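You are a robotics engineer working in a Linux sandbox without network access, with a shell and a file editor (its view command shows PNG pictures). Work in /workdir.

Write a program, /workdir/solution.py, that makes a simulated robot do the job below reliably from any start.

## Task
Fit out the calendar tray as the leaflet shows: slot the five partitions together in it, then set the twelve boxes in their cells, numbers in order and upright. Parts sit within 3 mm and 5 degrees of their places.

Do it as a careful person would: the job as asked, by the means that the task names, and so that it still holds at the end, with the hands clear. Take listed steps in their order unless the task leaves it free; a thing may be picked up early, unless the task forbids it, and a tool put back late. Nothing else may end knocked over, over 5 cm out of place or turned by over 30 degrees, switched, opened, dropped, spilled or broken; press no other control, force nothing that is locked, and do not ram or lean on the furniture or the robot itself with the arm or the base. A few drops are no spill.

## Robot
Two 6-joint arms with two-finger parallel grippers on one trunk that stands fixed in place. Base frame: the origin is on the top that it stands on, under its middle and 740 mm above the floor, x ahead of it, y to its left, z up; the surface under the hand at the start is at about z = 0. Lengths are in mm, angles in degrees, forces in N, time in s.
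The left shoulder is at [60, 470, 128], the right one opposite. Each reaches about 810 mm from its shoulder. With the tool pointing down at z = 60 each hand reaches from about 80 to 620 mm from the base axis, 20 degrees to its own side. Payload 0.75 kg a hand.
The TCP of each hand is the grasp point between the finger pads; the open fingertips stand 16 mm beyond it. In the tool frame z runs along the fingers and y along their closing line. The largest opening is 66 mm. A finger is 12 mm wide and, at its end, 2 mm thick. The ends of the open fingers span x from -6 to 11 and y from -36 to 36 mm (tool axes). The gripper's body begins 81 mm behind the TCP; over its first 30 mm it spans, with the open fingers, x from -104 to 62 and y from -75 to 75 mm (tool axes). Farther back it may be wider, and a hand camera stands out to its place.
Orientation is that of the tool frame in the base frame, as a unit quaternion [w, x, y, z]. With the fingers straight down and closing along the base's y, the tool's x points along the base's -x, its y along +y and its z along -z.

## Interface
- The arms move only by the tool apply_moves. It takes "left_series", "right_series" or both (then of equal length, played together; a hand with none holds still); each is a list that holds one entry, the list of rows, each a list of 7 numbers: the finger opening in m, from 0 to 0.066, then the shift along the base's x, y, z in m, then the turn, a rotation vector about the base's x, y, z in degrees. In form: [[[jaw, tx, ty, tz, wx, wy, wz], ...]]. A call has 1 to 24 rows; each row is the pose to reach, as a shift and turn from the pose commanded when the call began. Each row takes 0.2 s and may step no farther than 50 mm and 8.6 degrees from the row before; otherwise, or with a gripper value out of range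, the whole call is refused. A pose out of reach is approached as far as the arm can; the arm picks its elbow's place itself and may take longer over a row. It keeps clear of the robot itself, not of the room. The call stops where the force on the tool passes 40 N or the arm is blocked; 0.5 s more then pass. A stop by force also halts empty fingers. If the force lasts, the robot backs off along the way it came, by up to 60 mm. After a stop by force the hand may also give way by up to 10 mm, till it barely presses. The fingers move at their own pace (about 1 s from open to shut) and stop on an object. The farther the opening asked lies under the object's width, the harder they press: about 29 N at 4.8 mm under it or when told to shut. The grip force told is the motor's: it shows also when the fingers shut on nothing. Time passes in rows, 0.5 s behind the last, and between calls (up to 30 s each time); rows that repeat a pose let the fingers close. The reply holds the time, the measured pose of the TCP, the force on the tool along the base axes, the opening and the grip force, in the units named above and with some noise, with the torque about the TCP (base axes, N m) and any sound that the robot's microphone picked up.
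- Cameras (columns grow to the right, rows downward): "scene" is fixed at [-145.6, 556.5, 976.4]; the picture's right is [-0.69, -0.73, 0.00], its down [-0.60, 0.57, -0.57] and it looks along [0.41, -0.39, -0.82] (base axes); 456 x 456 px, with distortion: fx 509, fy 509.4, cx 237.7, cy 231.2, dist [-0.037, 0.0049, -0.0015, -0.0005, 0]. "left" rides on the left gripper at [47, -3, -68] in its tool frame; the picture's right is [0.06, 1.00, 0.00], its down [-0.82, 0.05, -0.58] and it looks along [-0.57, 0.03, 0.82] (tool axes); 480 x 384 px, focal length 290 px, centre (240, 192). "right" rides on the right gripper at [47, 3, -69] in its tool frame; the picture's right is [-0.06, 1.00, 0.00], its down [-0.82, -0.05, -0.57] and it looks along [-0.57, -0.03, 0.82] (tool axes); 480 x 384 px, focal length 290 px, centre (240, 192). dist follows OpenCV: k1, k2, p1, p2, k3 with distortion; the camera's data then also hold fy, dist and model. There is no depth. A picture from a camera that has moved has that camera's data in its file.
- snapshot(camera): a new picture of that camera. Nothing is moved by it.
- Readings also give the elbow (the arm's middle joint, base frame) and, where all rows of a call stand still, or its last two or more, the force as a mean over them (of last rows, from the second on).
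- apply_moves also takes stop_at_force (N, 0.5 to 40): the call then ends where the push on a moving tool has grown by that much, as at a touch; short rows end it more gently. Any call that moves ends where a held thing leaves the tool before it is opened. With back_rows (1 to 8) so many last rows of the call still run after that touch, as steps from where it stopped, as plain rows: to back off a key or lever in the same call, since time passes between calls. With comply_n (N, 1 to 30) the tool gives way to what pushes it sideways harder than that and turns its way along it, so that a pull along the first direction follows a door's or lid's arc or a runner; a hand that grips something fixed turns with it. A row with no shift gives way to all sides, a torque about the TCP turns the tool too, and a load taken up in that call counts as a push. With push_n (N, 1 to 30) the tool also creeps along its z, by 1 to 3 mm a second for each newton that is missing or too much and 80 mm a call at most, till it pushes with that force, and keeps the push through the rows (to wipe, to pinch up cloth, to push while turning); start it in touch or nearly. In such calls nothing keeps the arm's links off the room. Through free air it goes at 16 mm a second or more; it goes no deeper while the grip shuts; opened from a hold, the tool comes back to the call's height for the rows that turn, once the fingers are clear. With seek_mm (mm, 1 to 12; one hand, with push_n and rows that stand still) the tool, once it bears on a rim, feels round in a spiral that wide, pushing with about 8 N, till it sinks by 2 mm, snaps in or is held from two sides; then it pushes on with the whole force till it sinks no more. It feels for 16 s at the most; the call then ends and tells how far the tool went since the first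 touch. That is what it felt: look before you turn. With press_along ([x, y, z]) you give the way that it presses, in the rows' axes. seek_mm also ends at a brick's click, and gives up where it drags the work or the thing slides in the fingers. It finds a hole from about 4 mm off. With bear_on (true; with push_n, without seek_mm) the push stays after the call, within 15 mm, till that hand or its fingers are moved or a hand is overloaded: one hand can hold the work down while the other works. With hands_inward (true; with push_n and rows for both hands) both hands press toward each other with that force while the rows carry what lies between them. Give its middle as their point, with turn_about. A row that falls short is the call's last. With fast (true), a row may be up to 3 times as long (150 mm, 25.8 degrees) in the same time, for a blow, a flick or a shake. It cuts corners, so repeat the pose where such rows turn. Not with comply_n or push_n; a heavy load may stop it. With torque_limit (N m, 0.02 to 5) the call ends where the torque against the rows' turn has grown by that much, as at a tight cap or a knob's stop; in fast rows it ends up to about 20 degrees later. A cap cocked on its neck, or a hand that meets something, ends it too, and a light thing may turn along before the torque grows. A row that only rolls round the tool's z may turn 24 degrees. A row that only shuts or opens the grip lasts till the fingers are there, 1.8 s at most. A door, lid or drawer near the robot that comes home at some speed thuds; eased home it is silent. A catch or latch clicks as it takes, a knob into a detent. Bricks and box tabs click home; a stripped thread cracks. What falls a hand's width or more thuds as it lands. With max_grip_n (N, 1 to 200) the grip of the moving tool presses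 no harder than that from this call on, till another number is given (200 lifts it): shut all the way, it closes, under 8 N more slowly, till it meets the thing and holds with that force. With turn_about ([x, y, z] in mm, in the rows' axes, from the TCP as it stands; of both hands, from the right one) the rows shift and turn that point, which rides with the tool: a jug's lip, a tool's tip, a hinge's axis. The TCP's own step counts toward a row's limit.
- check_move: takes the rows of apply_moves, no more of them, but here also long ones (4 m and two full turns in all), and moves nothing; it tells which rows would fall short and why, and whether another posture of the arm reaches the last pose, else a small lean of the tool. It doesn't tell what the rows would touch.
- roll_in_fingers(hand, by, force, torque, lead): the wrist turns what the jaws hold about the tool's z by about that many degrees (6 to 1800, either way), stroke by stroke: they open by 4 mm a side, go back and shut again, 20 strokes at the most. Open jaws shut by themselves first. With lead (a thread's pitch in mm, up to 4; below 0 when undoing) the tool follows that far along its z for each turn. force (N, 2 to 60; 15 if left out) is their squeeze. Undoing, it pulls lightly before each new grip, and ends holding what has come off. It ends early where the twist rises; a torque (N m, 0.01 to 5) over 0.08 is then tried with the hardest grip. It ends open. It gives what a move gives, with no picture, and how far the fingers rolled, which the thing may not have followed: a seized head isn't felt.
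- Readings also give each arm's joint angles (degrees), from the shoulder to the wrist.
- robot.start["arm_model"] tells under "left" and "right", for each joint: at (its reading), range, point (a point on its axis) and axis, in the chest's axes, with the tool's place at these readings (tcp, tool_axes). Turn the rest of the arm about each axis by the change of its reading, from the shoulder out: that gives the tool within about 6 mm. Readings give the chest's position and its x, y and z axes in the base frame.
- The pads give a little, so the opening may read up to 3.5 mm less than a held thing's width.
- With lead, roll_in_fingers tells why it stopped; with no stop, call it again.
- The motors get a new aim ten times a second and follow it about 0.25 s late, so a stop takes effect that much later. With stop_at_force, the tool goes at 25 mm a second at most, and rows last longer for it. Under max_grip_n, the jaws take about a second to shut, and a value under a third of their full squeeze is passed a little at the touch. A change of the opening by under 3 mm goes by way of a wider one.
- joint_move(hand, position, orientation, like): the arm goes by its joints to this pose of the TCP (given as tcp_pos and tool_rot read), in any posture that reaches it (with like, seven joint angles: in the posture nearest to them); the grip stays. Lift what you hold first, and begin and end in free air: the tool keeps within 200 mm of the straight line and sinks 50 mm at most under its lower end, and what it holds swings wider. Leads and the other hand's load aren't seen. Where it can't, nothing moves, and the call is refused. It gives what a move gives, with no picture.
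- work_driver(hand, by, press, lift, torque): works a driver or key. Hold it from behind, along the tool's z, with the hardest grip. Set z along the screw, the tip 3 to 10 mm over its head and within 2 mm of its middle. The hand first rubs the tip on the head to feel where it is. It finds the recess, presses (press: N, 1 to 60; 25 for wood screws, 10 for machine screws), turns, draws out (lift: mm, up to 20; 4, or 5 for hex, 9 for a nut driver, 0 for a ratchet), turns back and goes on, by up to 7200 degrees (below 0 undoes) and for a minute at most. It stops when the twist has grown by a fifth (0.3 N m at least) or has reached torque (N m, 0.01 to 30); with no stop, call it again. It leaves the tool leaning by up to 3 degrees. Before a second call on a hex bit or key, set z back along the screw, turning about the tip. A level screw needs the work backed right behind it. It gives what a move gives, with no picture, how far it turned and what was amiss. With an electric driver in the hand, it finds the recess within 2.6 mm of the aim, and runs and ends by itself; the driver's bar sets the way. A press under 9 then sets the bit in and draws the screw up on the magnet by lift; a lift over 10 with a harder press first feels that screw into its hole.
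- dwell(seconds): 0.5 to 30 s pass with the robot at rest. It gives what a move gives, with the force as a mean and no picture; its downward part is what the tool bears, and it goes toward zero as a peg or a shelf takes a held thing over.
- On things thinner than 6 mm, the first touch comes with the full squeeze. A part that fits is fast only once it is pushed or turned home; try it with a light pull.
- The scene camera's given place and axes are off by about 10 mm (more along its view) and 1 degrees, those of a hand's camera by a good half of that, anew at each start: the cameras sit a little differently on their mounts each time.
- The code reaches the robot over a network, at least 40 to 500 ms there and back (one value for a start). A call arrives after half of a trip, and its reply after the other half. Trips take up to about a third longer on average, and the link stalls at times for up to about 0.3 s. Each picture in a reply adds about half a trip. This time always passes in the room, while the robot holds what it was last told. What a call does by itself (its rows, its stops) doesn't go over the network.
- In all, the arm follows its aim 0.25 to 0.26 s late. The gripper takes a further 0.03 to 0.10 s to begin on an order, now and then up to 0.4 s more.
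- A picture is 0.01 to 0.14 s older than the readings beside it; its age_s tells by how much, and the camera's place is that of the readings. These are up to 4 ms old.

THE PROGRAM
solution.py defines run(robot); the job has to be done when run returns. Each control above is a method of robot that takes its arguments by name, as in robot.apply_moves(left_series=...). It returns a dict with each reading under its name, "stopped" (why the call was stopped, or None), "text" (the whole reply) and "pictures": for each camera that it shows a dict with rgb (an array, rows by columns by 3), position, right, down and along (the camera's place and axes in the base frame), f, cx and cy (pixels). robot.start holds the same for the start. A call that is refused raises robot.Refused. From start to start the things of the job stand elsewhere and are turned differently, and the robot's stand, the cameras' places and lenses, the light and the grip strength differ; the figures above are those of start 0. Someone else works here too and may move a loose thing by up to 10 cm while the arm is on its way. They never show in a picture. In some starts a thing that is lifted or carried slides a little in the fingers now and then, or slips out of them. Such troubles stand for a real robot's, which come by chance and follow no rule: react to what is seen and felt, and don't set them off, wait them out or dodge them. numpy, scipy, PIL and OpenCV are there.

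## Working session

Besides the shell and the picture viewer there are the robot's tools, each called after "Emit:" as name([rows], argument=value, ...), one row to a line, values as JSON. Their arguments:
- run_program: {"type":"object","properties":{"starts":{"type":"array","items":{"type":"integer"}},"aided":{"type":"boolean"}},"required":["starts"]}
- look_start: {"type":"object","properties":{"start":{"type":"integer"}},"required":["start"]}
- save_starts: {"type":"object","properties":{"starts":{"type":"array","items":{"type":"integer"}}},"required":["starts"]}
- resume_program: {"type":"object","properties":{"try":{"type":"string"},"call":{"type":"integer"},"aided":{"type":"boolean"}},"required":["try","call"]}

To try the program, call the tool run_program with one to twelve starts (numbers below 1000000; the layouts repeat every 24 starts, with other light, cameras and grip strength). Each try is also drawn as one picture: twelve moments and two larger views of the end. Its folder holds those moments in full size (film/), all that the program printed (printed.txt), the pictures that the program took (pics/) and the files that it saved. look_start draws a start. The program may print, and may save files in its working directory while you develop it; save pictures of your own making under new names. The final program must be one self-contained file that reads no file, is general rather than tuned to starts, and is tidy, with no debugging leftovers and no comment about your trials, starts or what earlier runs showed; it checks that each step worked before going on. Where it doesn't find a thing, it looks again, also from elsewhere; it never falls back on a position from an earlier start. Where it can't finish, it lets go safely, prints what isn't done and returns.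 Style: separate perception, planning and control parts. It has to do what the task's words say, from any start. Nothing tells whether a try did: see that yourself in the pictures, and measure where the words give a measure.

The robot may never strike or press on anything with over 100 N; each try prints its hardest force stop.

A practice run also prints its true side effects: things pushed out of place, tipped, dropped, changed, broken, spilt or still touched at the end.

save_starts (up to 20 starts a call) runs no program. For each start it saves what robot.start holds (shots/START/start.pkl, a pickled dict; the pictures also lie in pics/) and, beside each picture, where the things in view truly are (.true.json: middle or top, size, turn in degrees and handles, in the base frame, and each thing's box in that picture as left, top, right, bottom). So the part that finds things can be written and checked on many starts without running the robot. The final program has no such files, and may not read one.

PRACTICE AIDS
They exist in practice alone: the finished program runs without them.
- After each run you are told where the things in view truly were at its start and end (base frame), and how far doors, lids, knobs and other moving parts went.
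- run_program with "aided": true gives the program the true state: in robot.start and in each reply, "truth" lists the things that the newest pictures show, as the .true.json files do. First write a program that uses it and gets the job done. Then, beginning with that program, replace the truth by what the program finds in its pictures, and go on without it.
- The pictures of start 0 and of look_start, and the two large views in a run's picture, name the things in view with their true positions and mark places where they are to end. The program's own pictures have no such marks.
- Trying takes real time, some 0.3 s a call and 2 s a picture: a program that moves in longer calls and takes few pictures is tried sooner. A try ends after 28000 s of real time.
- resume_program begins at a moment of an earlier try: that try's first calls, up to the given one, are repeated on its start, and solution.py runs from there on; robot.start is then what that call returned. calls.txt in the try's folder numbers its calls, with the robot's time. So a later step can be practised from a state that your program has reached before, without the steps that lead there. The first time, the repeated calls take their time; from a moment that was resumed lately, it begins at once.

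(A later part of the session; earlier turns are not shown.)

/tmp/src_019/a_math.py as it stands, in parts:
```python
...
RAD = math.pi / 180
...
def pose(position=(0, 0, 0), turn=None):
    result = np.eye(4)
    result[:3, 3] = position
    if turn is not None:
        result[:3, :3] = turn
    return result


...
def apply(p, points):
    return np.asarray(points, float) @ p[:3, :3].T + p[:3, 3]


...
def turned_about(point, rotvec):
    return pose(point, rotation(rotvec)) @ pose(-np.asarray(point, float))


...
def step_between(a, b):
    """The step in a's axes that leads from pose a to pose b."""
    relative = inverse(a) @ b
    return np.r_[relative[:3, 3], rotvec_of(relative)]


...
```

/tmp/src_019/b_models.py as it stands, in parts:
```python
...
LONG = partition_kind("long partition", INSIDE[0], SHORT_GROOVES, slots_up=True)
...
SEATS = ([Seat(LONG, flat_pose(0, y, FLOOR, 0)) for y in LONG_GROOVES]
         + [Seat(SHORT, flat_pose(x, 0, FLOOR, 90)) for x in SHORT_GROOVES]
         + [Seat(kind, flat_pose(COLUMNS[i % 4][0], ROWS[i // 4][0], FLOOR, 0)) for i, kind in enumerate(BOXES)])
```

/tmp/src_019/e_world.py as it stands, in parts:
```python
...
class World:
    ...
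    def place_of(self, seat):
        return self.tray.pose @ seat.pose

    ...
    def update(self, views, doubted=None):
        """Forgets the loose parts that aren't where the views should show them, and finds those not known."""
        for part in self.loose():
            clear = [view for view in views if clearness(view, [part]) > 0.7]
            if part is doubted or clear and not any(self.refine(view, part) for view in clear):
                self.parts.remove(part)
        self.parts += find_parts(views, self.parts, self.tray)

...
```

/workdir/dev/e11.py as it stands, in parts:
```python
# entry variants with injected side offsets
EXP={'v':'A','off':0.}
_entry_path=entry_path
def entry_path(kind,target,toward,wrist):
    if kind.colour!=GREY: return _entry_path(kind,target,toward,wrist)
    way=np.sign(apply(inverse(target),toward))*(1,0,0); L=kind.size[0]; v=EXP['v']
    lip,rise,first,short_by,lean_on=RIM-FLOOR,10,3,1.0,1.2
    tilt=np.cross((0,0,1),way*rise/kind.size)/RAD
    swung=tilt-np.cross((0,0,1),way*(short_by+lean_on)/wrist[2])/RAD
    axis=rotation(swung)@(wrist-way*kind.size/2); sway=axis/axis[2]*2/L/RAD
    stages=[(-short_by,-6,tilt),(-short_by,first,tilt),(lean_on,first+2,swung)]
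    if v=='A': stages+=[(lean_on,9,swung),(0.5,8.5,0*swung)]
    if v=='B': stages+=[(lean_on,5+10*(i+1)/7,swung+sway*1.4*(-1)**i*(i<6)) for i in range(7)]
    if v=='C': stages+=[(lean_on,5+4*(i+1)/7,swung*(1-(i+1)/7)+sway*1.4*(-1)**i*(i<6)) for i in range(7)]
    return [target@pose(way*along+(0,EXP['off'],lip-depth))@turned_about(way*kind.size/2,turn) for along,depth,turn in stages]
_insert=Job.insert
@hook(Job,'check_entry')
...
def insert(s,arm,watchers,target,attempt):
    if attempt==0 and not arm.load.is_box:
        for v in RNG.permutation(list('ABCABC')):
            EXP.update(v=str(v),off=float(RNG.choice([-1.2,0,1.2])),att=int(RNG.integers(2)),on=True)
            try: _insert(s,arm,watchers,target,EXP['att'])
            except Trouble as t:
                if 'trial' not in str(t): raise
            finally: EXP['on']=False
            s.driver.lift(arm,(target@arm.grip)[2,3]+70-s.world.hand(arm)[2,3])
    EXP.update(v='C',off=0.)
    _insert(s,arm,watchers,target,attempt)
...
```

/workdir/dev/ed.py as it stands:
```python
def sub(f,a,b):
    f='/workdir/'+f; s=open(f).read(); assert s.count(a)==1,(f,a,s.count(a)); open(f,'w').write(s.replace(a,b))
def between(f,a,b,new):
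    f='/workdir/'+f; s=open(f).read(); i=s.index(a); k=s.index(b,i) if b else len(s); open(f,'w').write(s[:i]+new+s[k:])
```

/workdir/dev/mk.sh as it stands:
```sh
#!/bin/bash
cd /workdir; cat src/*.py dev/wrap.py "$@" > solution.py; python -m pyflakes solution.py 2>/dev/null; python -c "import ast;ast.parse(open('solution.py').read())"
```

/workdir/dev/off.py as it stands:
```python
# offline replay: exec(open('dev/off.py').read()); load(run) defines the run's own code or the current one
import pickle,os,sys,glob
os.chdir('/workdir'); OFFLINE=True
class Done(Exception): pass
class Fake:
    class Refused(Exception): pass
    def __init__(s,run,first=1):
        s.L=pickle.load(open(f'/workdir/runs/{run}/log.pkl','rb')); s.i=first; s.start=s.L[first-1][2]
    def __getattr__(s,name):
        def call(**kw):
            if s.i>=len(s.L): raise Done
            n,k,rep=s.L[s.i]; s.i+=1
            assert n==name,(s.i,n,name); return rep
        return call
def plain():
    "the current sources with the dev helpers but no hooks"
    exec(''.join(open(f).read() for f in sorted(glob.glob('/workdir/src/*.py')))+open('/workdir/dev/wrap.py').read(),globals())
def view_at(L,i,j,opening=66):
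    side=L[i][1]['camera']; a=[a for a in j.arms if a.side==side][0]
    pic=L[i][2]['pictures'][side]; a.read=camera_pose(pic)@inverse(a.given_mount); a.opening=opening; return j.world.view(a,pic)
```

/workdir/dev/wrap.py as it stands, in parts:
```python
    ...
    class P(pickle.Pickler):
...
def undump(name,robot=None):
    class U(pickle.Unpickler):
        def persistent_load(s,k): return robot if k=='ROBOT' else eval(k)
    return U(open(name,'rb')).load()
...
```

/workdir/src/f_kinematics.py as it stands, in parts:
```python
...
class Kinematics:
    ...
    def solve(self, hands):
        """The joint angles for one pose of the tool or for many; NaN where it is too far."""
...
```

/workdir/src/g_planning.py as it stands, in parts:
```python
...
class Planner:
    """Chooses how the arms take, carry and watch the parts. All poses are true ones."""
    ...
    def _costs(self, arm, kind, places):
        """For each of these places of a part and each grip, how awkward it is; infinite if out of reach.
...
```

Emit:
run_program(starts=[34,35,37,39,41,42,44,32,46,24], aided=true)

```text
start 34: the program ran to its end; ended at 904 s after 504 calls; force stops 0; side effects: none; picture: runs/020_start34/film.png
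truly, at the start (base frame, mm): long partition middle [458.0, 244.0, 21.0], turned -102.0 degrees; long partition middle [493.0, 237.0, 21.0], turned -102.0 degrees; short partition middle [427.0, -367.0, 21.0], turned -89.0 degrees; short partition middle [463.0, -366.0, 21.0], turned -89.0 degrees; short partition middle [499.0, -366.0, 21.0], turned -89.0 degrees; number one box middle [136.0, -211.0, 26.0], turned 28.0 degrees; number two box middle [231.0, 152.0, 26.0], turned 61.0 degrees; number three box middle [176.0, -375.0, 26.0], turned 162.0 degrees; number four box middle [202.0, -511.0, 26.0], turned -118.0 degrees; number five box middle [341.0, 152.0, 26.0], turned -155.0 degrees; number six box middle [287.0, -582.0, 26.0], turned -135.0 degrees; number seven box middle [351.0, 344.0, 26.0], turned -17.0 degrees; number eight box middle [163.0, -38.0, 26.0], turned -10.0 degrees; number nine box middle [445.0, -504.0, 26.0], turned 100.0 degrees; number ten box middle [259.0, 309.0, 26.0], turned 91.0 degrees; number eleven box middle [487.0, -586.0, 26.0], turned 68.0 degrees
truly, at the end (base frame, mm): long partition middle [302.0, -80.0, 26.0], turned 90.0 degrees; long partition middle [349.0, -80.0, 26.0], turned 90.0 degrees; short partition middle [326.0, -79.0, 26.0], turned 180.0 degrees; short partition middle [325.0, -20.0, 26.0], turned -180.0 degrees; short partition middle [502.0, -366.0, 21.0], turned -90.0 degrees; number one box middle [136.0, -211.0, 26.0], turned 28.0 degrees; number two box middle [231.0, 152.0, 26.0], turned 61.0 degrees; number three box middle [176.0, -375.0, 26.0], turned 162.0 degrees; number four box middle [202.0, -511.0, 26.0], turned -118.0 degrees; number five box middle [341.0, 152.0, 26.0],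 turned -155.0 degrees; number six box middle [287.0, -582.0, 26.0], turned -135.0 degrees; number seven box middle [351.0, 344.0, 26.0], turned -17.0 degrees; number eight box middle [163.0, -38.0, 26.0], turned -10.0 degrees; number nine box middle [445.0, -504.0, 26.0], turned 100.0 degrees; number ten box middle [259.0, 309.0, 26.0], turned 91.0 degrees; number eleven box middle [487.0, -586.0, 26.0], turned 68.0 degrees
free 13 calls 504 cpu 39 {'A+': 5, 'A-': 3, 'B+': 7, 'B-': 1, 'C+': 4, 'C-': 4, 'P0+': 3, 'P0-': 10, 'P1-': 16, 'P2-': 1, 'P3-': 1, 'P4+': 1}

start 35: the program ran to its end; ended at 884 s after 524 calls; force stops 0; side effects: none; picture: runs/020_start35/film.png
truly, at the start (base frame, mm): long partition middle [466.0, 241.0, 21.0], turned -90.0 degrees; long partition middle [502.0, 241.0, 21.0], turned -90.0 degrees; short partition middle [358.0, -346.0, 21.0], turned -64.0 degrees; short partition middle [391.0, -330.0, 21.0], turned -64.0 degrees; short partition middle [423.0, -314.0, 21.0], turned -64.0 degrees; number one box middle [211.0, -415.0, 26.0], turned -52.0 degrees; number two box middle [228.0, 414.0, 26.0], turned -47.0 degrees; number three box middle [487.0, -510.0, 26.0], turned -89.0 degrees; number four box middle [463.0, -159.0, 26.0], turned -174.0 degrees; number five box middle [334.0, 138.0, 26.0], turned 85.0 degrees; number six box middle [172.0, -326.0, 26.0], turned 87.0 degrees; number seven box middle [473.0, -27.0, 26.0], turned -157.0 degrees; number eight box middle [351.0, 231.0, 26.0], turned -101.0 degrees; number nine box middle [133.0, -40.0, 26.0], turned -102.0 degrees; number ten box middle [255.0, 234.0, 26.0], turned -32.0 degrees; number eleven box middle [409.0, -511.0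, 26.0], turned 88.0 degrees
truly, at the end (base frame, mm): long partition middle [301.0, -79.0, 26.0], turned 90.0 degrees; long partition middle [348.0, -79.0, 26.0], turned 90.0 degrees; short partition middle [358.0, -345.0, 21.0], turned -64.0 degrees; short partition middle [325.0, -79.0, 26.0], turned -180.0 degrees; short partition middle [325.0, -20.0, 26.0], turned -180.0 degrees; number one box middle [211.0, -415.0, 26.0], turned -52.0 degrees; number two box middle [228.0, 414.0, 26.0], turned -47.0 degrees; number three box middle [487.0, -510.0, 26.0], turned -89.0 degrees; number four box middle [463.0, -159.0, 26.0], turned -174.0 degrees; number five box middle [334.0, 138.0, 26.0], turned 85.0 degrees; number six box middle [172.0, -326.0, 26.0], turned 87.0 degrees; number seven box middle [473.0, -27.0, 26.0], turned -157.0 degrees; number eight box middle [351.0, 231.0, 26.0], turned -101.0 degrees; number nine box middle [133.0, -40.0, 26.0], turned -102.0 degrees; number ten box middle [255.0, 234.0, 26.0], turned -32.0 degrees; number eleven box middle [409.0, -511.0, 26.0], turned 88.0 degrees
free 13 calls 524 cpu 38 {'A+': 6, 'A-': 2, 'B+': 7, 'B-': 1, 'C+': 7, 'C-': 1, 'P0+': 2, 'P0-': 21, 'P1+': 1, 'P1-': 6, 'P2-': 1, 'P3+': 1}

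start 37: the program ran to its end; ended at 844 s after 500 calls; force stops 0; side effects: none; picture: runs/020_start37/film.png
truly, at the start (base frame, mm): long partition middle [427.0, 233.0, 21.0], turned -85.0 degrees; long partition middle [463.0, 236.0, 21.0], turned -85.0 degrees; short partition middle [437.0, -326.0, 21.0], turned -106.0 degrees; short partition middle [472.0, -337.0, 21.0], turned -106.0 degrees; short partition middle [506.0, -347.0, 21.0], turned -106.0 degrees; number one box middle [305.0, -503.0, 26.0], turned -122.0 degrees; number two box middle [260.0, 346.0, 26.0], turned -174.0 degrees; number three box middle [475.0, -88.0, 26.0], turned -127.0 degrees; number four box middle [178.0, -142.0, 26.0], turned -45.0 degrees; number five box middle [77.0, 106.0, 26.0], turned 66.0 degrees; number six box middle [252.0, -286.0, 26.0], turned -163.0 degrees; number seven box middle [279.0, 208.0, 26.0], turned 161.0 degrees; number eight box middle [465.0, 30.0, 26.0], turned 37.0 degrees; number nine box middle [333.0, -337.0, 26.0], turned 58.0 degrees; number ten box middle [166.0, 342.0, 26.0], turned -156.0 degrees; number eleven box middle [119.0, -279.0, 26.0], turned 16.0 degrees
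truly, at the end (base frame, mm): long partition middle [301.0, -29.0, 26.0], turned 90.0 degrees; long partition middle [348.0, -29.0, 26.0], turned 90.0 degrees; short partition middle [325.0, 30.0, 26.0], turned -180.0 degrees; short partition middle [325.0, -29.0, 26.0], turned -180.0 degrees; short partition middle [505.0, -347.0, 21.0], turned -107.0 degrees; number one box middle [305.0, -503.0, 26.0], turned -122.0 degrees; number two box middle [260.0, 346.0, 26.0], turned -174.0 degrees; number three box middle [475.0, -88.0, 26.0], turned -127.0 degrees; number four box middle [178.0, -142.0, 26.0], turned -45.0 degrees; number five box middle [77.0, 106.0, 26.0], turned 66.0 degrees; number six box middle [252.0, -286.0, 26.0], turned -163.0 degrees; number seven box middle [279.0, 208.0, 26.0], turned 161.0 degrees; number eight box middle [465.0, 30.0, 26.0], turned 37.0 degrees; number nine box middle [333.0, -337.0, 26.0], turned 58.0 degrees; number ten box middle [166.0, 342.0, 26.0], turned -156.0 degrees; number eleven box middle [119.0, -279.0, 26.0], turned 16.0 degrees
free 13 calls 500 cpu 37 {'A+': 7, 'A-': 1, 'B+': 7, 'B-': 1, 'C+': 5, 'C-': 3, 'P0+': 2, 'P0-': 15, 'P1+': 2, 'P1-': 11}

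start 39: the program ran to its end; ended at 1150 s after 691 calls; force stops 0; side effects: none; picture: runs/020_start39/film.png
truly, at the start (base frame, mm): long partition middle [413.0, 360.0, 21.0], turned -101.0 degrees; long partition middle [449.0, 354.0, 21.0], turned -101.0 degrees; short partition middle [407.0, -222.0, 21.0], turned -76.0 degrees; short partition middle [442.0, -213.0, 21.0], turned -76.0 degrees; short partition middle [477.0, -205.0, 21.0], turned -76.0 degrees; number one box middle [93.0, -222.0, 26.0], turned 122.0 degrees; number two box middle [482.0, 128.0, 26.0], turned -84.0 degrees; number three box middle [270.0, -374.0, 26.0], turned 39.0 degrees; number four box middle [473.0, 41.0, 26.0], turned -47.0 degrees; number five box middle [131.0, 295.0, 26.0], turned 69.0 degrees; number six box middle [307.0, -192.0, 26.0], turned 22.0 degrees; number seven box middle [282.0, 363.0, 26.0], turned 48.0 degrees; number eight box middle [161.0, 87.0, 26.0], turned 20.0 degrees; number nine box middle [142.0, -2.0, 26.0], turned -157.0 degrees; number ten box middle [290.0, 460.0, 26.0], turned 124.0 degrees; number eleven box middle [364.0, -361.0, 26.0], turned -179.0 degrees
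truly, at the end (base frame, mm): long partition middle [348.0, 71.0, 26.0], turned 90.0 degrees; long partition middle [301.0, 71.0, 26.0], turned 90.0 degrees; short partition middle [325.0, 130.0, 26.0], turned 180.0 degrees; short partition middle [324.0, 71.0, 26.0], turned 180.0 degrees; short partition middle [478.0, -204.0, 21.0], turned -76.0 degrees; number one box middle [93.0, -222.0, 26.0], turned 122.0 degrees; number two box middle [482.0, 128.0, 26.0], turned -84.0 degrees; number three box middle [270.0, -374.0, 26.0], turned 39.0 degrees; number four box middle [473.0, 41.0, 26.0], turned -47.0 degrees; number five box middle [131.0, 295.0, 26.0], turned 69.0 degrees; number seven box middle [282.0, 363.0, 26.0], turned 48.0 degrees; number eight box middle [161.0, 87.0, 26.0], turned 20.0 degrees; number nine box middle [142.0, -2.0, 26.0], turned -157.0 degrees; number ten box middle [290.0, 460.0, 26.0], turned 124.0 degrees; number eleven box middle [364.0, -361.0, 26.0], turned -179.0 degrees; number twelve box middle [278.0, 256.0, 26.0], turned -126.0 degrees
free 13 calls 691 cpu 49 {'A+': 10, 'A-': 2, 'B+': 7, 'B-': 5, 'C+': 10, 'C-': 2, 'P0+': 5, 'P0-': 18, 'P1+': 1, 'P1-': 19}

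start 41: the program ran to its end; ended at 1375 s after 730 calls; force stops 0; side effects: none; picture: runs/020_start41/film.png
truly, at the start (base frame, mm): long partition middle [419.0, 395.0, 21.0], turned -108.0 degrees; long partition middle [454.0, 384.0, 21.0], turned -108.0 degrees; short partition middle [379.0, -192.0, 21.0], turned -89.0 degrees; short partition middle [415.0, -192.0, 21.0], turned -89.0 degrees; short partition middle [451.0, -191.0, 21.0], turned -89.0 degrees; number one box middle [474.0, 14.0, 26.0], turned 9.0 degrees; number two box middle [247.0, 260.0, 26.0], turned 7.0 degrees; number four box middle [563.0, -193.0, 26.0], turned 77.0 degrees; number five box middle [187.0, 85.0, 26.0], turned 32.0 degrees; number six box middle [338.0, -329.0, 26.0], turned -95.0 degrees; number seven box middle [326.0, 541.0, 26.0], turned 179.0 degrees; number eight box middle [147.0, 201.0, 26.0], turned -37.0 degrees; number nine box middle [149.0, 12.0, 26.0], turned 1.0 degrees; number ten box middle [185.0, 332.0, 26.0], turned -179.0 degrees; number eleven box middle [106.0, -186.0, 26.0], turned 141.0 degrees; number twelve box middle [258.0, 390.0, 26.0], turned -98.0 degrees
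truly, at the end (base frame, mm): long partition middle [349.0, 69.0, 26.0], turned 90.0 degrees; long partition middle [302.0, 69.0, 26.0], turned 90.0 degrees; short partition middle [325.0, 128.0, 26.0], turned 180.0 degrees; short partition middle [325.0, 69.0, 26.0], turned 180.0 degrees; short partition middle [452.0, -191.0, 21.0], turned -90.0 degrees; number one box middle [474.0, 14.0, 26.0], turned 9.0 degrees; number two box middle [247.0, 260.0, 26.0], turned 7.0 degrees; number three box middle [166.0, -320.0, 26.0], turned -121.0 degrees; number four box middle [563.0, -193.0, 26.0], turned 77.0 degrees; number five box middle [187.0, 85.0, 26.0], turned 32.0 degrees; number six box middle [338.0, -329.0, 26.0], turned -95.0 degrees; number seven box middle [326.0, 541.0, 26.0], turned 179.0 degrees; number eight box middle [147.0, 201.0, 26.0], turned -37.0 degrees; number nine box middle [149.0, 12.0, 26.0], turned 1.0 degrees; number ten box middle [185.0, 332.0, 26.0], turned -179.0 degrees; number eleven box middle [106.0, -186.0, 26.0], turned 141.0 degrees
free 13 calls 730 cpu 50 {'A+': 7, 'A-': 5, 'B+': 10, 'B-': 2, 'C+': 5, 'C-': 7, 'P0+': 3, 'P0-': 19, 'P1+': 3, 'P1-': 20, 'pressl': 1}

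start 42: the program ran to its end; ended at 824 s after 487 calls; force stops 0; side effects: none; picture: runs/020_start42/film.png
truly, at the start (base frame, mm): long partition middle [354.0, 172.0, 21.0], turned -69.0 degrees; long partition middle [387.0, 185.0, 21.0], turned -69.0 degrees; short partition middle [326.0, -366.0, 21.0], turned -91.0 degrees; short partition middle [362.0, -367.0, 21.0], turned -91.0 degrees; short partition middle [398.0, -367.0, 21.0], turned -91.0 degrees; number one box middle [135.0, -171.0, 26.0], turned 162.0 degrees; number two box middle [96.0, -37.0, 26.0], turned -98.0 degrees; number three box middle [418.0, -107.0, 26.0], turned 61.0 degrees; number four box middle [251.0, -320.0, 26.0], turned 113.0 degrees; number five box middle [256.0, 370.0, 26.0], turned 160.0 degrees; number six box middle [58.0, -206.0, 26.0], turned 79.0 degrees; number seven box middle [123.0, 270.0, 26.0], turned 127.0 degrees; number eight box middle [89.0, 95.0, 26.0], turned 53.0 degrees; number nine box middle [136.0, -334.0, 26.0], turned -170.0 degrees; number ten box middle [235.0, 249.0, 26.0], turned -161.0 degrees; number eleven box middle [213.0, -502.0, 26.0], turned 33.0 degrees
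truly, at the end (base frame, mm): long partition middle [253.0, -79.0, 26.0], turned 90.0 degrees; long partition middle [300.0, -79.0, 26.0], turned 90.0 degrees; short partition middle [327.0, -366.0, 21.0], turned -91.0 degrees; short partition middle [276.0, -79.0, 26.0], turned -180.0 degrees; short partition middle [276.0, -20.0, 26.0], turned -180.0 degrees; number one box middle [135.0, -171.0, 26.0], turned 162.0 degrees; number two box middle [96.0, -37.0, 26.0], turned -98.0 degrees; number three box middle [418.0, -107.0, 26.0], turned 61.0 degrees; number four box middle [251.0, -320.0, 26.0], turned 113.0 degrees; number five box middle [256.0, 370.0, 26.0], turned 160.0 degrees; number six box middle [58.0, -206.0, 26.0], turned 79.0 degrees; number seven box middle [123.0, 270.0, 26.0], turned 127.0 degrees; number eight box middle [89.0, 95.0, 26.0], turned 53.0 degrees; number nine box middle [136.0, -334.0, 26.0], turned -170.0 degrees; number ten box middle [235.0, 249.0, 26.0], turned -161.0 degrees; number eleven box middle [213.0, -502.0, 26.0], turned 33.0 degrees
free 13 calls 487 cpu 37 {'A+': 6, 'A-': 2, 'B+': 7, 'B-': 1, 'C+': 7, 'C-': 1, 'P0+': 3, 'P0-': 13, 'P1+': 1, 'P1-': 12, 'pressl': 1}

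start 44: the program ran to its end; ended at 1167 s after 605 calls; force stops 0; side effects: none; picture: runs/020_start44/film.png
truly, at the start (base frame, mm): long partition middle [386.0, 308.0, 21.0], turned -94.0 degrees; long partition middle [422.0, 305.0, 21.0], turned -94.0 degrees; short partition middle [379.0, -250.0, 21.0], turned -90.0 degrees; short partition middle [415.0, -250.0, 21.0], turned -90.0 degrees; short partition middle [451.0, -250.0, 21.0], turned -90.0 degrees; number one box middle [161.0, -322.0, 26.0], turned -45.0 degrees; number two box middle [475.0, 472.0, 26.0], turned -135.0 degrees; number three box middle [426.0, -119.0, 26.0], turned -69.0 degrees; number four box middle [116.0, -72.0, 26.0], turned -69.0 degrees; number five box middle [112.0, 48.0, 26.0], turned 155.0 degrees; number six box middle [68.0, -168.0, 26.0], turned -33.0 degrees; number seven box middle [405.0, 112.0, 26.0], turned 102.0 degrees; number eight box middle [55.0, 131.0, 26.0], turned 131.0 degrees; number nine box middle [252.0, -177.0, 26.0], turned -159.0 degrees; number ten box middle [216.0, 259.0, 26.0], turned -93.0 degrees; number eleven box middle [353.0, -391.0, 26.0], turned 161.0 degrees
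truly, at the end (base frame, mm): long partition middle [298.0, 20.0, 26.0], turned 90.0 degrees; long partition middle [251.0, 20.0, 26.0], turned 90.0 degrees; short partition middle [274.0, 79.0, 26.0], turned 180.0 degrees; short partition middle [275.0, 21.0, 26.0], turned -180.0 degrees; short partition middle [451.0, -250.0, 21.0], turned -90.0 degrees; number one box middle [161.0, -322.0, 26.0], turned -45.0 degrees; number two box middle [475.0, 472.0, 26.0], turned -135.0 degrees; number three box middle [426.0, -119.0, 26.0], turned -69.0 degrees; number four box middle [116.0, -72.0, 26.0], turned -69.0 degrees; number five box middle [112.0, 48.0, 26.0], turned 155.0 degrees; number six box middle [68.0, -168.0, 26.0], turned -33.0 degrees; number seven box middle [405.0, 112.0, 26.0], turned 102.0 degrees; number eight box middle [55.0, 131.0, 26.0], turned 131.0 degrees; number nine box middle [252.0, -177.0, 26.0], turned -159.0 degrees; number ten box middle [216.0, 259.0, 26.0], turned -93.0 degrees; number eleven box middle [353.0, -391.0, 26.0], turned 161.0 degrees
free 13 calls 605 cpu 43 {'A+': 6, 'A-': 4, 'B+': 8, 'B-': 2, 'C+': 6, 'C-': 4, 'P0+': 4, 'P0-': 20, 'P1-': 12, 'P2+': 1}

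start 32: the program ran to its end; ended at 897 s after 509 calls; force stops 0; side effects: none; picture: runs/020_start32/film.png
truly, at the start (base frame, mm): long partition middle [478.0, 289.0, 21.0], turned -93.0 degrees; long partition middle [514.0, 287.0, 21.0], turned -93.0 degrees; short partition middle [420.0, -283.0, 21.0], turned -94.0 degrees; short partition middle [456.0, -285.0, 21.0], turned -94.0 degrees; short partition middle [492.0, -288.0, 21.0], turned -94.0 degrees; number one box middle [469.0, -67.0, 26.0], turned -19.0 degrees; number two box middle [210.0, 282.0, 26.0], turned -35.0 degrees; number three box middle [281.0, -458.0, 26.0], turned 16.0 degrees; number four box middle [323.0, -292.0, 26.0], turned 51.0 degrees; number five box middle [157.0, -2.0, 26.0], turned -1.0 degrees; number six box middle [406.0, -470.0, 26.0], turned -107.0 degrees; number seven box middle [89.0, 105.0, 26.0], turned -19.0 degrees; number eight box middle [470.0, 52.0, 26.0], turned 86.0 degrees; number nine box middle [186.0, -205.0, 26.0], turned -106.0 degrees; number ten box middle [384.0, 436.0, 26.0], turned -33.0 degrees; number eleven box middle [630.0, -287.0, 26.0], turned -167.0 degrees
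truly, at the end (base frame, mm): long partition middle [302.0, -30.0, 26.0], turned 90.0 degrees; long partition middle [349.0, -30.0, 26.0], turned 90.0 degrees; short partition middle [326.0, 29.0, 26.0], turned 180.0 degrees; short partition middle [325.0, -30.0, 26.0], turned 180.0 degrees; short partition middle [493.0, -288.0, 21.0], turned -94.0 degrees; number one box middle [469.0, -67.0, 26.0], turned -19.0 degrees; number two box middle [210.0, 282.0, 26.0], turned -35.0 degrees; number three box middle [281.0, -458.0, 26.0], turned 16.0 degrees; number four box middle [323.0, -292.0, 26.0], turned 51.0 degrees; number five box middle [157.0, -2.0, 26.0], turned -1.0 degrees; number six box middle [406.0, -470.0, 26.0], turned -107.0 degrees; number seven box middle [89.0, 105.0, 26.0], turned -19.0 degrees; number eight box middle [470.0, 52.0, 26.0], turned 86.0 degrees; number nine box middle [186.0, -205.0, 26.0], turned -106.0 degrees; number ten box middle [384.0, 436.0, 26.0], turned -33.0 degrees; number twelve box middle [393.0, 338.0, 26.0], turned 96.0 degrees
free 13 calls 509 cpu 34 {'A+': 5, 'A-': 3, 'B+': 5, 'B-': 3, 'C+': 7, 'C-': 1, 'P0+': 3, 'P0-': 13, 'P1-': 13, 'P2+': 1}

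start 46: the program ran to its end; ended at 839 s after 481 calls; force stops 0; side effects: none; picture: runs/020_start46/film.png
truly, at the start (base frame, mm): long partition middle [477.0, 288.0, 21.0], turned -90.0 degrees; long partition middle [513.0, 288.0, 21.0], turned -90.0 degrees; short partition middle [404.0, -275.0, 21.0], turned -92.0 degrees; short partition middle [440.0, -276.0, 21.0], turned -92.0 degrees; short partition middle [476.0, -277.0, 21.0], turned -92.0 degrees; number one box middle [332.0, -448.0, 26.0], turned 178.0 degrees; number two box middle [122.0, -6.0, 26.0], turned 125.0 degrees; number three box middle [185.0, -301.0, 26.0], turned -49.0 degrees; number four box middle [478.0, -3.0, 26.0], turned -47.0 degrees; number five box middle [347.0, 199.0, 26.0], turned -45.0 degrees; number six box middle [416.0, -465.0, 26.0], turned 134.0 degrees; number seven box middle [203.0, 323.0, 26.0], turned 70.0 degrees; number eight box middle [187.0, 168.0, 26.0], turned -13.0 degrees; number nine box middle [287.0, -231.0, 26.0], turned -129.0 degrees; number ten box middle [367.0, 302.0, 26.0], turned -19.0 degrees; number eleven box middle [250.0, -429.0, 26.0], turned 177.0 degrees
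truly, at the end (base frame, mm): long partition middle [302.0, -30.0, 26.0], turned 90.0 degrees; long partition middle [349.0, -29.0, 26.0], turned 90.0 degrees; short partition middle [324.0, 29.0, 26.0], turned -180.0 degrees; short partition middle [325.0, -29.0, 26.0], turned -180.0 degrees; short partition middle [474.0, -277.0, 21.0], turned -92.0 degrees; number one box middle [332.0, -448.0, 26.0], turned 178.0 degrees; number two box middle [122.0, -6.0, 26.0], turned 125.0 degrees; number three box middle [185.0, -301.0, 26.0], turned -49.0 degrees; number four box middle [478.0, -3.0, 26.0], turned -47.0 degrees; number five box middle [347.0, 199.0, 26.0], turned -45.0 degrees; number six box middle [416.0, -465.0, 26.0], turned 134.0 degrees; number seven box middle [203.0, 323.0, 26.0], turned 70.0 degrees; number eight box middle [187.0, 168.0, 26.0], turned -13.0 degrees; number nine box middle [287.0, -231.0, 26.0], turned -129.0 degrees; number ten box middle [367.0, 302.0, 26.0], turned -19.0 degrees; number eleven box middle [250.0, -429.0, 26.0], turned 177.0 degrees
free 13 calls 481 cpu 34 {'A+': 6, 'A-': 2, 'B+': 6, 'B-': 2, 'C+': 5, 'C-': 3, 'P0+': 4, 'P0-': 5, 'P1-': 19}

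start 24: the program ran to its end; ended at 1137 s after 669 calls; force stops 0; side effects: none; picture: runs/020_start24/film.png
truly, at the start (base frame, mm): long partition middle [440.0, 395.0, 21.0], turned -102.0 degrees; long partition middle [475.0, 388.0, 21.0], turned -102.0 degrees; short partition middle [402.0, -223.0, 21.0], turned -87.0 degrees; short partition middle [437.0, -220.0, 21.0], turned -87.0 degrees; short partition middle [473.0, -218.0, 21.0], turned -87.0 degrees; number one box middle [474.0, -67.0, 26.0], turned 38.0 degrees; number two box middle [245.0, 292.0, 26.0], turned 142.0 degrees; number three box middle [511.0, -353.0, 26.0], turned 52.0 degrees; number four box middle [226.0, -267.0, 26.0], turned 1.0 degrees; number five box middle [161.0, 117.0, 26.0], turned 85.0 degrees; number six box middle [302.0, -155.0, 26.0], turned -115.0 degrees; number seven box middle [461.0, 219.0, 26.0], turned 120.0 degrees; number eight box middle [485.0, 26.0, 26.0], turned 174.0 degrees; number nine box middle [131.0, -87.0, 26.0], turned -97.0 degrees; number ten box middle [232.0, 442.0, 26.0], turned -118.0 degrees; number eleven box middle [370.0, -355.0, 26.0], turned 74.0 degrees
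truly, at the end (base frame, mm): long partition middle [348.0, 69.0, 26.0], turned 90.0 degrees; long partition middle [301.0, 69.0, 26.0], turned 90.0 degrees; short partition middle [324.0, 128.0, 26.0], turned -180.0 degrees; short partition middle [324.0, 69.0, 26.0], turned 180.0 degrees; short partition middle [473.0, -218.0, 21.0], turned -87.0 degrees; number two box middle [245.0, 292.0, 26.0], turned 142.0 degrees; number three box middle [511.0, -353.0, 26.0], turned 52.0 degrees; number four box middle [226.0, -267.0, 26.0], turned 1.0 degrees; number five box middle [161.0, 117.0, 26.0], turned 85.0 degrees; number six box middle [302.0, -155.0, 26.0], turned -115.0 degrees; number seven box middle [461.0, 219.0, 26.0], turned 120.0 degrees; number eight box middle [485.0, 26.0, 26.0], turned 174.0 degrees; number nine box middle [131.0, -87.0, 26.0], turned -97.0 degrees; number ten box middle [232.0, 442.0, 26.0], turned -118.0 degrees; number eleven box middle [370.0, -355.0, 26.0], turned 74.0 degrees; number twelve box middle [69.0, 119.0, 26.0], turned 42.0 degrees
free 13 calls 669 cpu 44 {'A+': 10, 'A-': 2, 'B+': 11, 'B-': 1, 'C+': 10, 'C-': 2, 'P0+': 6, 'P0-': 21, 'P1-': 15}
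```

```bash
cd /workdir; cat > dev/t42.py <<'E'
import glob,sys,re,collections,numpy as np
R=[]
for f in sorted(glob.glob(f'/workdir/runs/{sys.argv[1]}*/dev.txt')):
    for l in open(f):
        if l.startswith('TRIAL'):
            w=l.split(); R.append(dict(s=f[-10:-8],k=w[1]+w[2],v=w[3],off=float(w[4]),att=int(w[5]),ok=w[6],x=float(w[8]),ly=float(w[11]),lz=float(w[13]),ty=float(w[16]),tz=float(w[18]),j=int(w[20])))
def tab(*keys):
    c=collections.defaultdict(list)
    for r in R: c[tuple(abs(r[k]) if k=='off' else r[k] for k in keys)].append(r['ok']=='+')
    print(keys,'  '.join(f"{''.join(map(str,k))}:{len(v)-sum(v)}/{len(v)}" for k,v in sorted(c.items())))
tab('v'); tab('v','off'); tab('v','att'); tab('k','att'); tab('k','v')
if len(sys.argv)>2:
  for r in sorted(R,key=lambda r:(r['v'],r['k'])):
    if r['ok']!='+' and r['v'] in sys.argv[2]: print(*r.values())
for v in sorted({r['v'] for r in R}):
    a=np.array([[r[k] for k in('x','ly','lz','ty','tz')] for r in R if r['v']==v and r['ok']=='+']); print(v,a.mean(0).round(1),a.std(0).round(1))
E
python dev/t42.py 020 BC
```

```text
('v',) A:26/94  B:19/94  C:28/94
('v', 'off') A0.0:11/31  A1.2:15/63  B0.0:2/26  B1.2:17/68  C0.0:8/35  C1.2:20/59
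('v', 'att') A0:10/44  A1:16/50  B0:10/46  B1:9/48  C0:14/53  C1:14/41
('k', 'att') ll0:22/68  ll1:19/52  sl0:6/20  sl1:7/22  sr0:6/55  sr1:13/65
('k', 'v') llA:14/40  llB:13/40  llC:14/40  slA:4/14  slB:4/14  slC:5/14  srA:8/40  srB:2/40  srC:9/40
24 ll B 1.2 0 - -0.7 0.6 19.3 2.6 32.2 68
32 ll B -1.2 0 - -1.9 -2.4 29.3 -4.2 32.6 70
32 ll B 1.2 1 - 1.7 0.6 31.9 3.9 29.8 44
34 ll B -1.2 1 - 2.6 -4.6 32.7 -1.7 21.4 39
35 ll B 1.2 0 - -0.4 -0.1 17.1 -1.1 30.7 52
37 ll B 1.2 1 - 2.2 3.3 32.3 0.0 14.2 47
39 ll B -1.2 0 - 0.1 -0.2 19.2 -2.8 31.7 79
39 ll B 1.2 1 - 0.0 0.4 17.6 2.7 32.1 73
39 ll B -1.2 0 - 0.9 0.3 20.0 -2.9 31.4 72
42 ll B 1.2 1 - 0.6 0.5 26.2 4.4 31.1 60
44 ll B -1.2 0 - -0.7 -0.5 15.1 -4.1 32.0 64
46 ll B 1.2 1 - 1.8 4.1 32.0 0.4 12.7 56
46 ll B 0.0 1 - 1.4 2.7 31.9 2.1 32.1 47
39 sl B 1.2 0 - -1.4 -0.3 19.6 2.4 32.7 84
39 sl B -1.2 0 - 0.2 0.1 18.7 0.1 29.8 84
41 sl B 0.0 0 - -0.4 -0.2 17.1 -2.5 31.8 95
41 sl B -1.2 1 - 0.2 -0.7 24.5 -4.4 31.2 81
32 sr B -1.2 1 - 1.1 -0.8 29.6 0.1 16.4 66
44 sr B -1.2 0 - -0.5 0.2 14.5 -3.4 32.1 55
32 ll C 1.2 0 - 0.6 0.5 20.7 4.7 31.5 49
34 ll C 0.0 1 - 4.6 -0.1 34.6 -1.2 13.0 39
34 ll C 1.2 0 - 0.1 0.3 24.0 0.9 29.1 28
34 ll C -1.2 0 - 0.2 -0.2 20.9 -2.8 31.2 30
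35 ll C 1.2 0 - 0.7 1.0 23.0 3.0 31.2 49
37 ll C 0.0 0 - -1.1 0.4 17.6 4.1 31.4 60
37 ll C 0.0 0 - 1.3 3.4 32.2 5.8 30.2 46
41 ll C 0.0 1 - 1.7 1.0 32.1 3.6 29.7 71
41 ll C -1.2 0 - -0.6 -0.5 14.6 1.0 29.3 66
41 ll C 1.2 0 - -1.3 5.0 30.0 3.8 32.3 64
44 ll C 1.2 1 - -1.4 2.7 30.7 3.4 32.3 63
46 ll C 0.0 1 - 0.5 0.8 28.4 3.5 31.2 55
46 ll C -1.2 1 - 1.3 -0.6 30.5 -0.4 12.6 47
46 ll C 0.0 0 - 1.8 3.2 32.5 2.8 29.5 47
24 sl C -1.2 1 - -1.9 -3.7 30.2 -3.2 30.9 98
41 sl C -1.2 1 - -1.0 -5.1 30.2 -5.4 31.9 97
41 sl C 0.0 0 - 0.3 -0.6 25.1 -4.0 31.1 82
41 sl C -1.2 1 - 1.5 -3.8 32.0 -1.8 28.6 80
44 sl C -1.2 0 - 1.8 -3.6 31.7 -5.0 29.9 98
24 sr C 0.0 0 - -0.5 4.3 29.2 4.4 31.6 60
34 sr C 1.2 0 - -0.7 0.5 21.2 0.3 29.1 83
37 sr C 1.2 1 - 0.7 1.2 30.4 4.1 31.0 53
39 sr C 1.2 1 - 0.7 0.4 28.0 2.8 30.7 63
39 sr C 1.2 1 - 0.6 0.1 27.0 2.8 30.4 64
41 sr C 1.2 1 - 1.2 4.3 31.5 4.0 28.8 61
42 sr C 1.2 1 - 0.5 1.0 29.1 3.4 31.1 85
44 sr C 1.2 1 - 1.4 3.4 31.9 3.9 29.6 57
44 sr C 1.2 0 - 0.4 0.4 28.2 3.5 31.0 62
A [ 0.  -0.1 24.1 -0.  24.4] [0.6 0.4 2.3 0.4 2.2]
B [ 0.1  0.1 18.3 -0.  25.5] [0.4 0.3 1.8 0.4 2.4]
C [ 0.3  0.1 23.7  0.  23.4] [0.6 0.4 1.9 0.4 2.5]
```

```bash
cd /workdir && f(){ grep -B8 -m1 "$2" runs/020_start$1/dev.txt | sed -e 's/\[ */[/g; s/  */ /g' | cut -c1-200; echo; }; f 24 'TRIAL s r C 0.0 0 -'; f 41 'TRIAL s l B 0.0 0 -'; f 46 'TRIAL l l B 0.0 1 -'; f 39 'TRIAL l l B -1.2 0 -'; f 41 'TRIAL l l C 0.0 1 -'
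```

```text
 [306] r at [324.3 10.2 99.1] miss [1.22 0.39 0.1 -0.06 0.05 -0.15] F [1 1 2] 2.2 rel [2.05 0.35 64.7 -0.07 -3.65 -0.14]
 [308] follow 3 [1. 98.44 0.97 81.67 0.9 46.64 0.93 207.2 ] slid [-0.85 -0.04 -0.33 -0.06 -0.06 0.1 ] rel [1.58 0.28 65.04 -0.17 -3.89 -0.02]
 [309] r at [323.4 9.6 87.3] miss [-0.45 0. -1.49 0.09 0.17 0.11] F [0 1 3] 2.2 rel [0.32 0.06 53.1 0.09 -3.53 0.11]
 [310] r at [325. 7.7 78.8] miss [1.15 -1.87 0.01 -0.35 -0.08 -0.07] F [0 1 3] 2.2 rel [2.01 -2.04 44.58 -0.36 -3.77 -0.06]
 [312] r at [323.8 13.8 64.9] miss [0.51 4.35 6.02 0.97 -0.55 0.37] F [0 -2 3] 2.2 rel [-0.42 4.76 30.7 0.97 -0.56 0.37]
 [313] r at [323.8 13.9 64.4] miss [0.51 4.45 9.52 1.09 -0.68 0.38] F [2 6 15] 2.2 rel [-0.37 4.91 30.21 1.08 -0.69 0.37]
 [315] follow 3 [0.99 98.07 0.94 95.83 1. 40.34 0.95 231.1 ] slid [1. 0.03 0.34 0.03 -0.16 -0.14] rel [0.55 4.37 30.43 1.13 -0.88 0.05]
 [316] r at [324. 11.9 70.2] miss [0.25 2.1 3.12 0.79 -0.2 0.17] F [1 2 -4] 2.2 rel [0.36 2.44 35.82 0.79 -0.21 0.16]
TRIAL s r C 0.0 0 - x -0.5 lead y 4.3 z 29.2 trail y 4.4 z 31.6 J3 60

 [451] l at [325.5 130.8 108.4] miss [0.76 -1.67 1.78 -0.01 -0.35 -0.01] F [0 -1 -3] 2.1 rel [1.82 -0.89 71.85 0.14 -0.13 0.12]
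 [452] l at [323.2 132.3 100.3] miss [0.21 -0.15 -0.07 -0.03 -0.17 0.29] F [1 0 3] 2.1 rel [1.11 -0.18 64.56 -0.05 -3.86 0.28]
 [454] follow 3 [0.99 118.26 0.94 86.05 0.85 78.67 0.99 244.88] slid [-0.38 0.17 -0.49 0.2 0.46 -0.05] rel [0.06 -1.12 64.06 0.18 -3.5 0.2 ]
 [455] l at [323.4 132.2 90.3] miss [0.16 -0.29 -0.37 0.1 0.09 -0.06] F [1 0 2] 2.1 rel [0.96 -0.23 54.21 0.11 -3.61 -0.06]
 [456] l at [323. 132.5 81.5] miss [-0.39 -0.12 0.8 0.08 0.24 -0.14] F [0 0 2] 2.1 rel [0.37 -0.03 45.35 0.09 -3.47 -0.13]
 [458] l at [322.4 133.5 60.2] miss [0.57 0.69 1.06 -0.07 -0.37 -0.19] F [0 1 4] 2.1 rel [-0.57 0.6 23.98 -0.08 -3.5 -0.19]
 [460] follow 3 [0.98 108.18 0.96 147.6 0.87 54.85 0.99 223.91] slid [0.57 -0.14 0.49 -0.2 -1.75 -0.39] rel [0.39 -1.36 24.45 -0.43 -5.41 -0.88]
 [461] l at [324.7 131.5 69.9] miss [1.04 -0.68 0.1 -0.32 -0.14 -0.07] F [-2 3 0] 2.1 rel [1.06 -0.83 32.88 -0.31 -0.12 -0.08]
TRIAL s l B 0.0 0 - x -0.4 lead y -0.2 z 17.1 trail y -2.5 z 31.8 J3 95

 [235] l at [348.6 -35.8 98.9] miss [0.71 -0.75 0.15 0.3 0.01 0.05] F [1 -3 3] 2.5 rel [-0.3 0.69 64.78 -0. 2.93 0.06]
 [237] follow 3 [0.96 124.37 0.97 222.25 0.88 90.11 0.99 209.71] slid [0.05 0.12 0.01 0.2 -0.05 0.18] rel [-0.6 1.27 64.71 0.16 2.78 0.23]
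 [238] l at [346.8 -33.4 89.6] miss [-1.19 1.24 0.55 0.11 -0.09 -0.25] F [0 0 2] 2.5 rel [-2.15 -1.12 55.16 0.09 2.73 -0.25]
 [239] l at [347.6 -35.1 78.4] miss [-0.4 -0.53 -0.65 0.1 0.23 -0.27] F [0 0 3] 2.5 rel [-0.42 -0.51 43.98 -0.23 2.73 -0.27]
 [241] l at [349.1 -36.7 68.6] miss [1.06 -0.35 11.56 -0.95 -0.57 0.32] F [1 -2 -1] 2.5 rel [2.02 1.34 33.98 0.56 1.12 0.33]
 [242] l at [349.8 -37.4 66.6] miss [1.76 -1.05 13.56 -1.11 -0.73 0.32] F [4 -7 2] 2.5 rel [2.81 2.1 31.95 0.73 0.96 0.34]
 [244] follow 3 [1. 126.35 0.99 186.31 0.87 86.09 0.94 207.14] slid [0.29 -0.03 -0.09 -0.03 -0.78 -0.24] rel [1.39 2.42 31.98 0.49 0.06 0.15]
 [245] l at [347.8 -34.8 70.9] miss [-0.22 0.34 3.33 -0.27 -0.4 0.18] F [7 -12 0] 2.5 rel [-0.21 -0.02 36.4 0.4 -0.26 0.18]
TRIAL l l B 0.0 1 - x 1.4 lead y 2.7 z 31.9 trail y 2.1 z 32.1 J3 47

 [85] l at [293.6 61. 98.9] miss [-0.17 0.05 -1.11 0.05 -0.02 -0.2 ] F [0 -1 2] 2.4 rel [0.81 -1.35 63.5 0. -2.57 -0.2 ]
 [87] follow 3 [1. 137.68 0.96 240.8 0.89 66. 0.84 182.98] slid [-0.32 -0.08 0.16 -0.18 -0.02 -0.14] rel [-0.45 -2.29 63.65 -0.3 -2.44 -0.36]
 [88] l at [294. 59.8 90.5] miss [0.22 -0.46 0.56 0.18 -0.04 0.08] F [1 -1 2] 2.4 rel [1.26 -0.94 55.2 0.06 -2.45 0.09]
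 [89] l at [293.4 60.6 80.2] miss [-0.42 0.3 0.25 -0.07 -0.11 -0.06] F [-1 0 3] 2.4 rel [0.63 -1.55 44.83 0.11 -2.7 -0.07]
 [91] l at [294. 61.9 62.1] miss [0.15 -0.42 4.34 -0.17 -0.08 -0.35] F [0 2 8] 2.4 rel [-0.78 -0.99 26.84 0.06 -2.23 -0.33]
 [92] l at [294.2 61.7 60.6] miss [0.35 -0.62 6.84 -0.33 -0.24 -0.19] F [1 1 14] 2.4 rel [-0.49 -0.74 25.3 0.23 -2.39 -0.19]
 [94] follow 3 [1. 137.73 0.95 222.36 0.97 72.12 0.86 205.25] slid [0.67 0.1 -0.15 0. -0.96 -0.34] rel [-0.1 -1.5 25.45 0.09 -3.29 -0.69]
 [95] l at [295.3 59.7 68. ] miss [0.55 -0.98 1.05 -0.27 -0.14 0.09] F [-3 7 -1] 2.4 rel [1.1 0.58 33.69 0.14 -0.28 0.09]
TRIAL l l B -1.2 0 - x 0.1 lead y -0.2 z 19.2 trail y -2.8 z 31.7 J3 79

 [120] l at [304.3 69.5 98.6] miss [1.07 -0.63 0.37 -0.2 -0.11 0.21] F [1 0 3] 2.1 rel [-0.17 1.07 64.95 0.1 2.42 0.21]
 [122] follow 3 [0.99 132.78 0.98 268.32 0.86 73.89 0.94 186.08] slid [0.12 -0.1 -0.3 -0.21 -0.23 0.1 ] rel [1.03 1.28 64.64 -0.13 2.21 0.32]
 [123] l at [303.6 71.1 88.7] miss [0.43 0.78 0.34 0.16 -0.15 0.12] F [1 -1 2] 2.1 rel [-1.72 0.5 54.98 0.15 2.78 0.13]
 [124] l at [302.5 70.4 78.5] miss [-0.7 0.05 0.13 -0.03 0.03 -0.01] F [0 -1 1] 2.1 rel [-0.93 -0.71 44.73 -0.03 2.6 -0.01]
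 [126] l at [304.8 70. 65.1] miss [1.44 0.61 6.5 -0.1 -0.12 -0.44] F [3 -2 4] 2.1 rel [0.6 1.57 31.13 0.13 -0.07 -0.4 ]
 [127] l at [305.1 69.9 64.8] miss [1.74 0.51 10.2 -0.08 -0.31 -0.21] F [-1 5 18] 2.1 rel [0.73 1.93 30.85 0.31 -0.08 -0.18]
 [129] follow 3 [1. 135.68 0.97 242.57 0.94 77.98 0.92 190.86] slid [0.28 0.13 0.03 0.09 -0.62 -0.65] rel [1.71 2.32 30.92 0.46 -0.62 -0.68]
 [130] l at [304.2 68.9 72.7] miss [0.99 -1.79 6.02 -0.43 -0.24 0.26] F [0 2 -2] 2.1 rel [1.97 1.05 39.12 0.24 -0.44 0.29]
TRIAL l l C 0.0 1 - x 1.7 lead y 1.0 z 32.1 trail y 3.6 z 29.7 J3 71
```

```bash
cd /workdir && python - <<'E'
exec(open('dev/ed.py').read())
between('dev/e11.py',"    if v=='A'","_insert=Job","""    stages=[(a,0,d,t) for a,d,t in stages]
    roll=np.array([1/wrist[2],0,0])/RAD
    def st(side,depth): return (lean_on,side,depth,swung+roll*side)
    if v=='D': stages+=[st(3.5*(-1)**i*(i<8),5+10*(i+1)/9) for i in range(9)]
    if v=='E': stages+=[st(0,11)]+[st(4.5*(-1)**i*(i<4),11+4*(i+1)/5) for i in range(5)]
    if v=='F': stages+=[st(0,15)]
    return [target@pose(way*along+(0,EXP['off']+side,lip-depth))@turned_about(way*kind.size/2,turn) for along,side,depth,turn in stages]
""")
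sub('dev/e11.py',"list('ABCABC')","list('DEF'*3)")
sub('dev/e11.py',"EXP.update(v='C',off=0.)","EXP.update(v='E',off=0.)")
sub('dev/e11.py',"EXP={'v':'A'","EXP={'v':'E'")
E
dev/mk.sh dev/hooks.py dev/e11.py; python - <<'E'
exec(open('/workdir/dev/off.py').read()); plain()
hook=lambda *a:(lambda f:f)
exec(open('dev/e11.py').read())
n,j=undump('runs/019_start13/ck_survey.pkl'); P=Planner(j.arms,j.world); a=j.arms[0]; t=j.world.place_of(SEATS[0]); g=P.grips[LONG].hands
c=P._costs(a,LONG,[t])[0]; g=g[c.argmin()]; w=apply(g,(0,0,-a.kinematics.lengths[2])); print(w)
for v in 'E':
    EXP['v']=v
    print(np.array([np.r_[a.kinematics.solve(p@g),step_between(t,p)] for p in entry_path(LONG,t,a.kinematics.shoulder,w)])[2:8])
E
```

```text
[-56.92   0.   215.83]
[[ 55.94  38.18  65.48  10.63  62.46 142.31  -1.27  -0.    32.49   0.    -2.04  -0.  ]
 [ 55.94  38.52  66.05  10.72  61.57 142.12  -1.27   0.    26.49   0.    -2.04  -0.  ]
 [ 55.94  38.57  66.14   9.7   60.73 142.27  -1.27   4.46  25.69   1.19  -2.04  -0.  ]
 [ 55.93  38.62  66.2   11.78  62.03 141.91  -1.27  -4.46  24.89  -1.19  -2.04  -0.  ]
 [ 55.94  38.66  66.28   9.72  60.5  142.22  -1.27   4.46  24.09   1.19  -2.04  -0.  ]
 [ 55.93  38.71  66.35  11.8   61.8  141.85  -1.27  -4.46  23.29  -1.19  -2.04  -0.  ]]
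```

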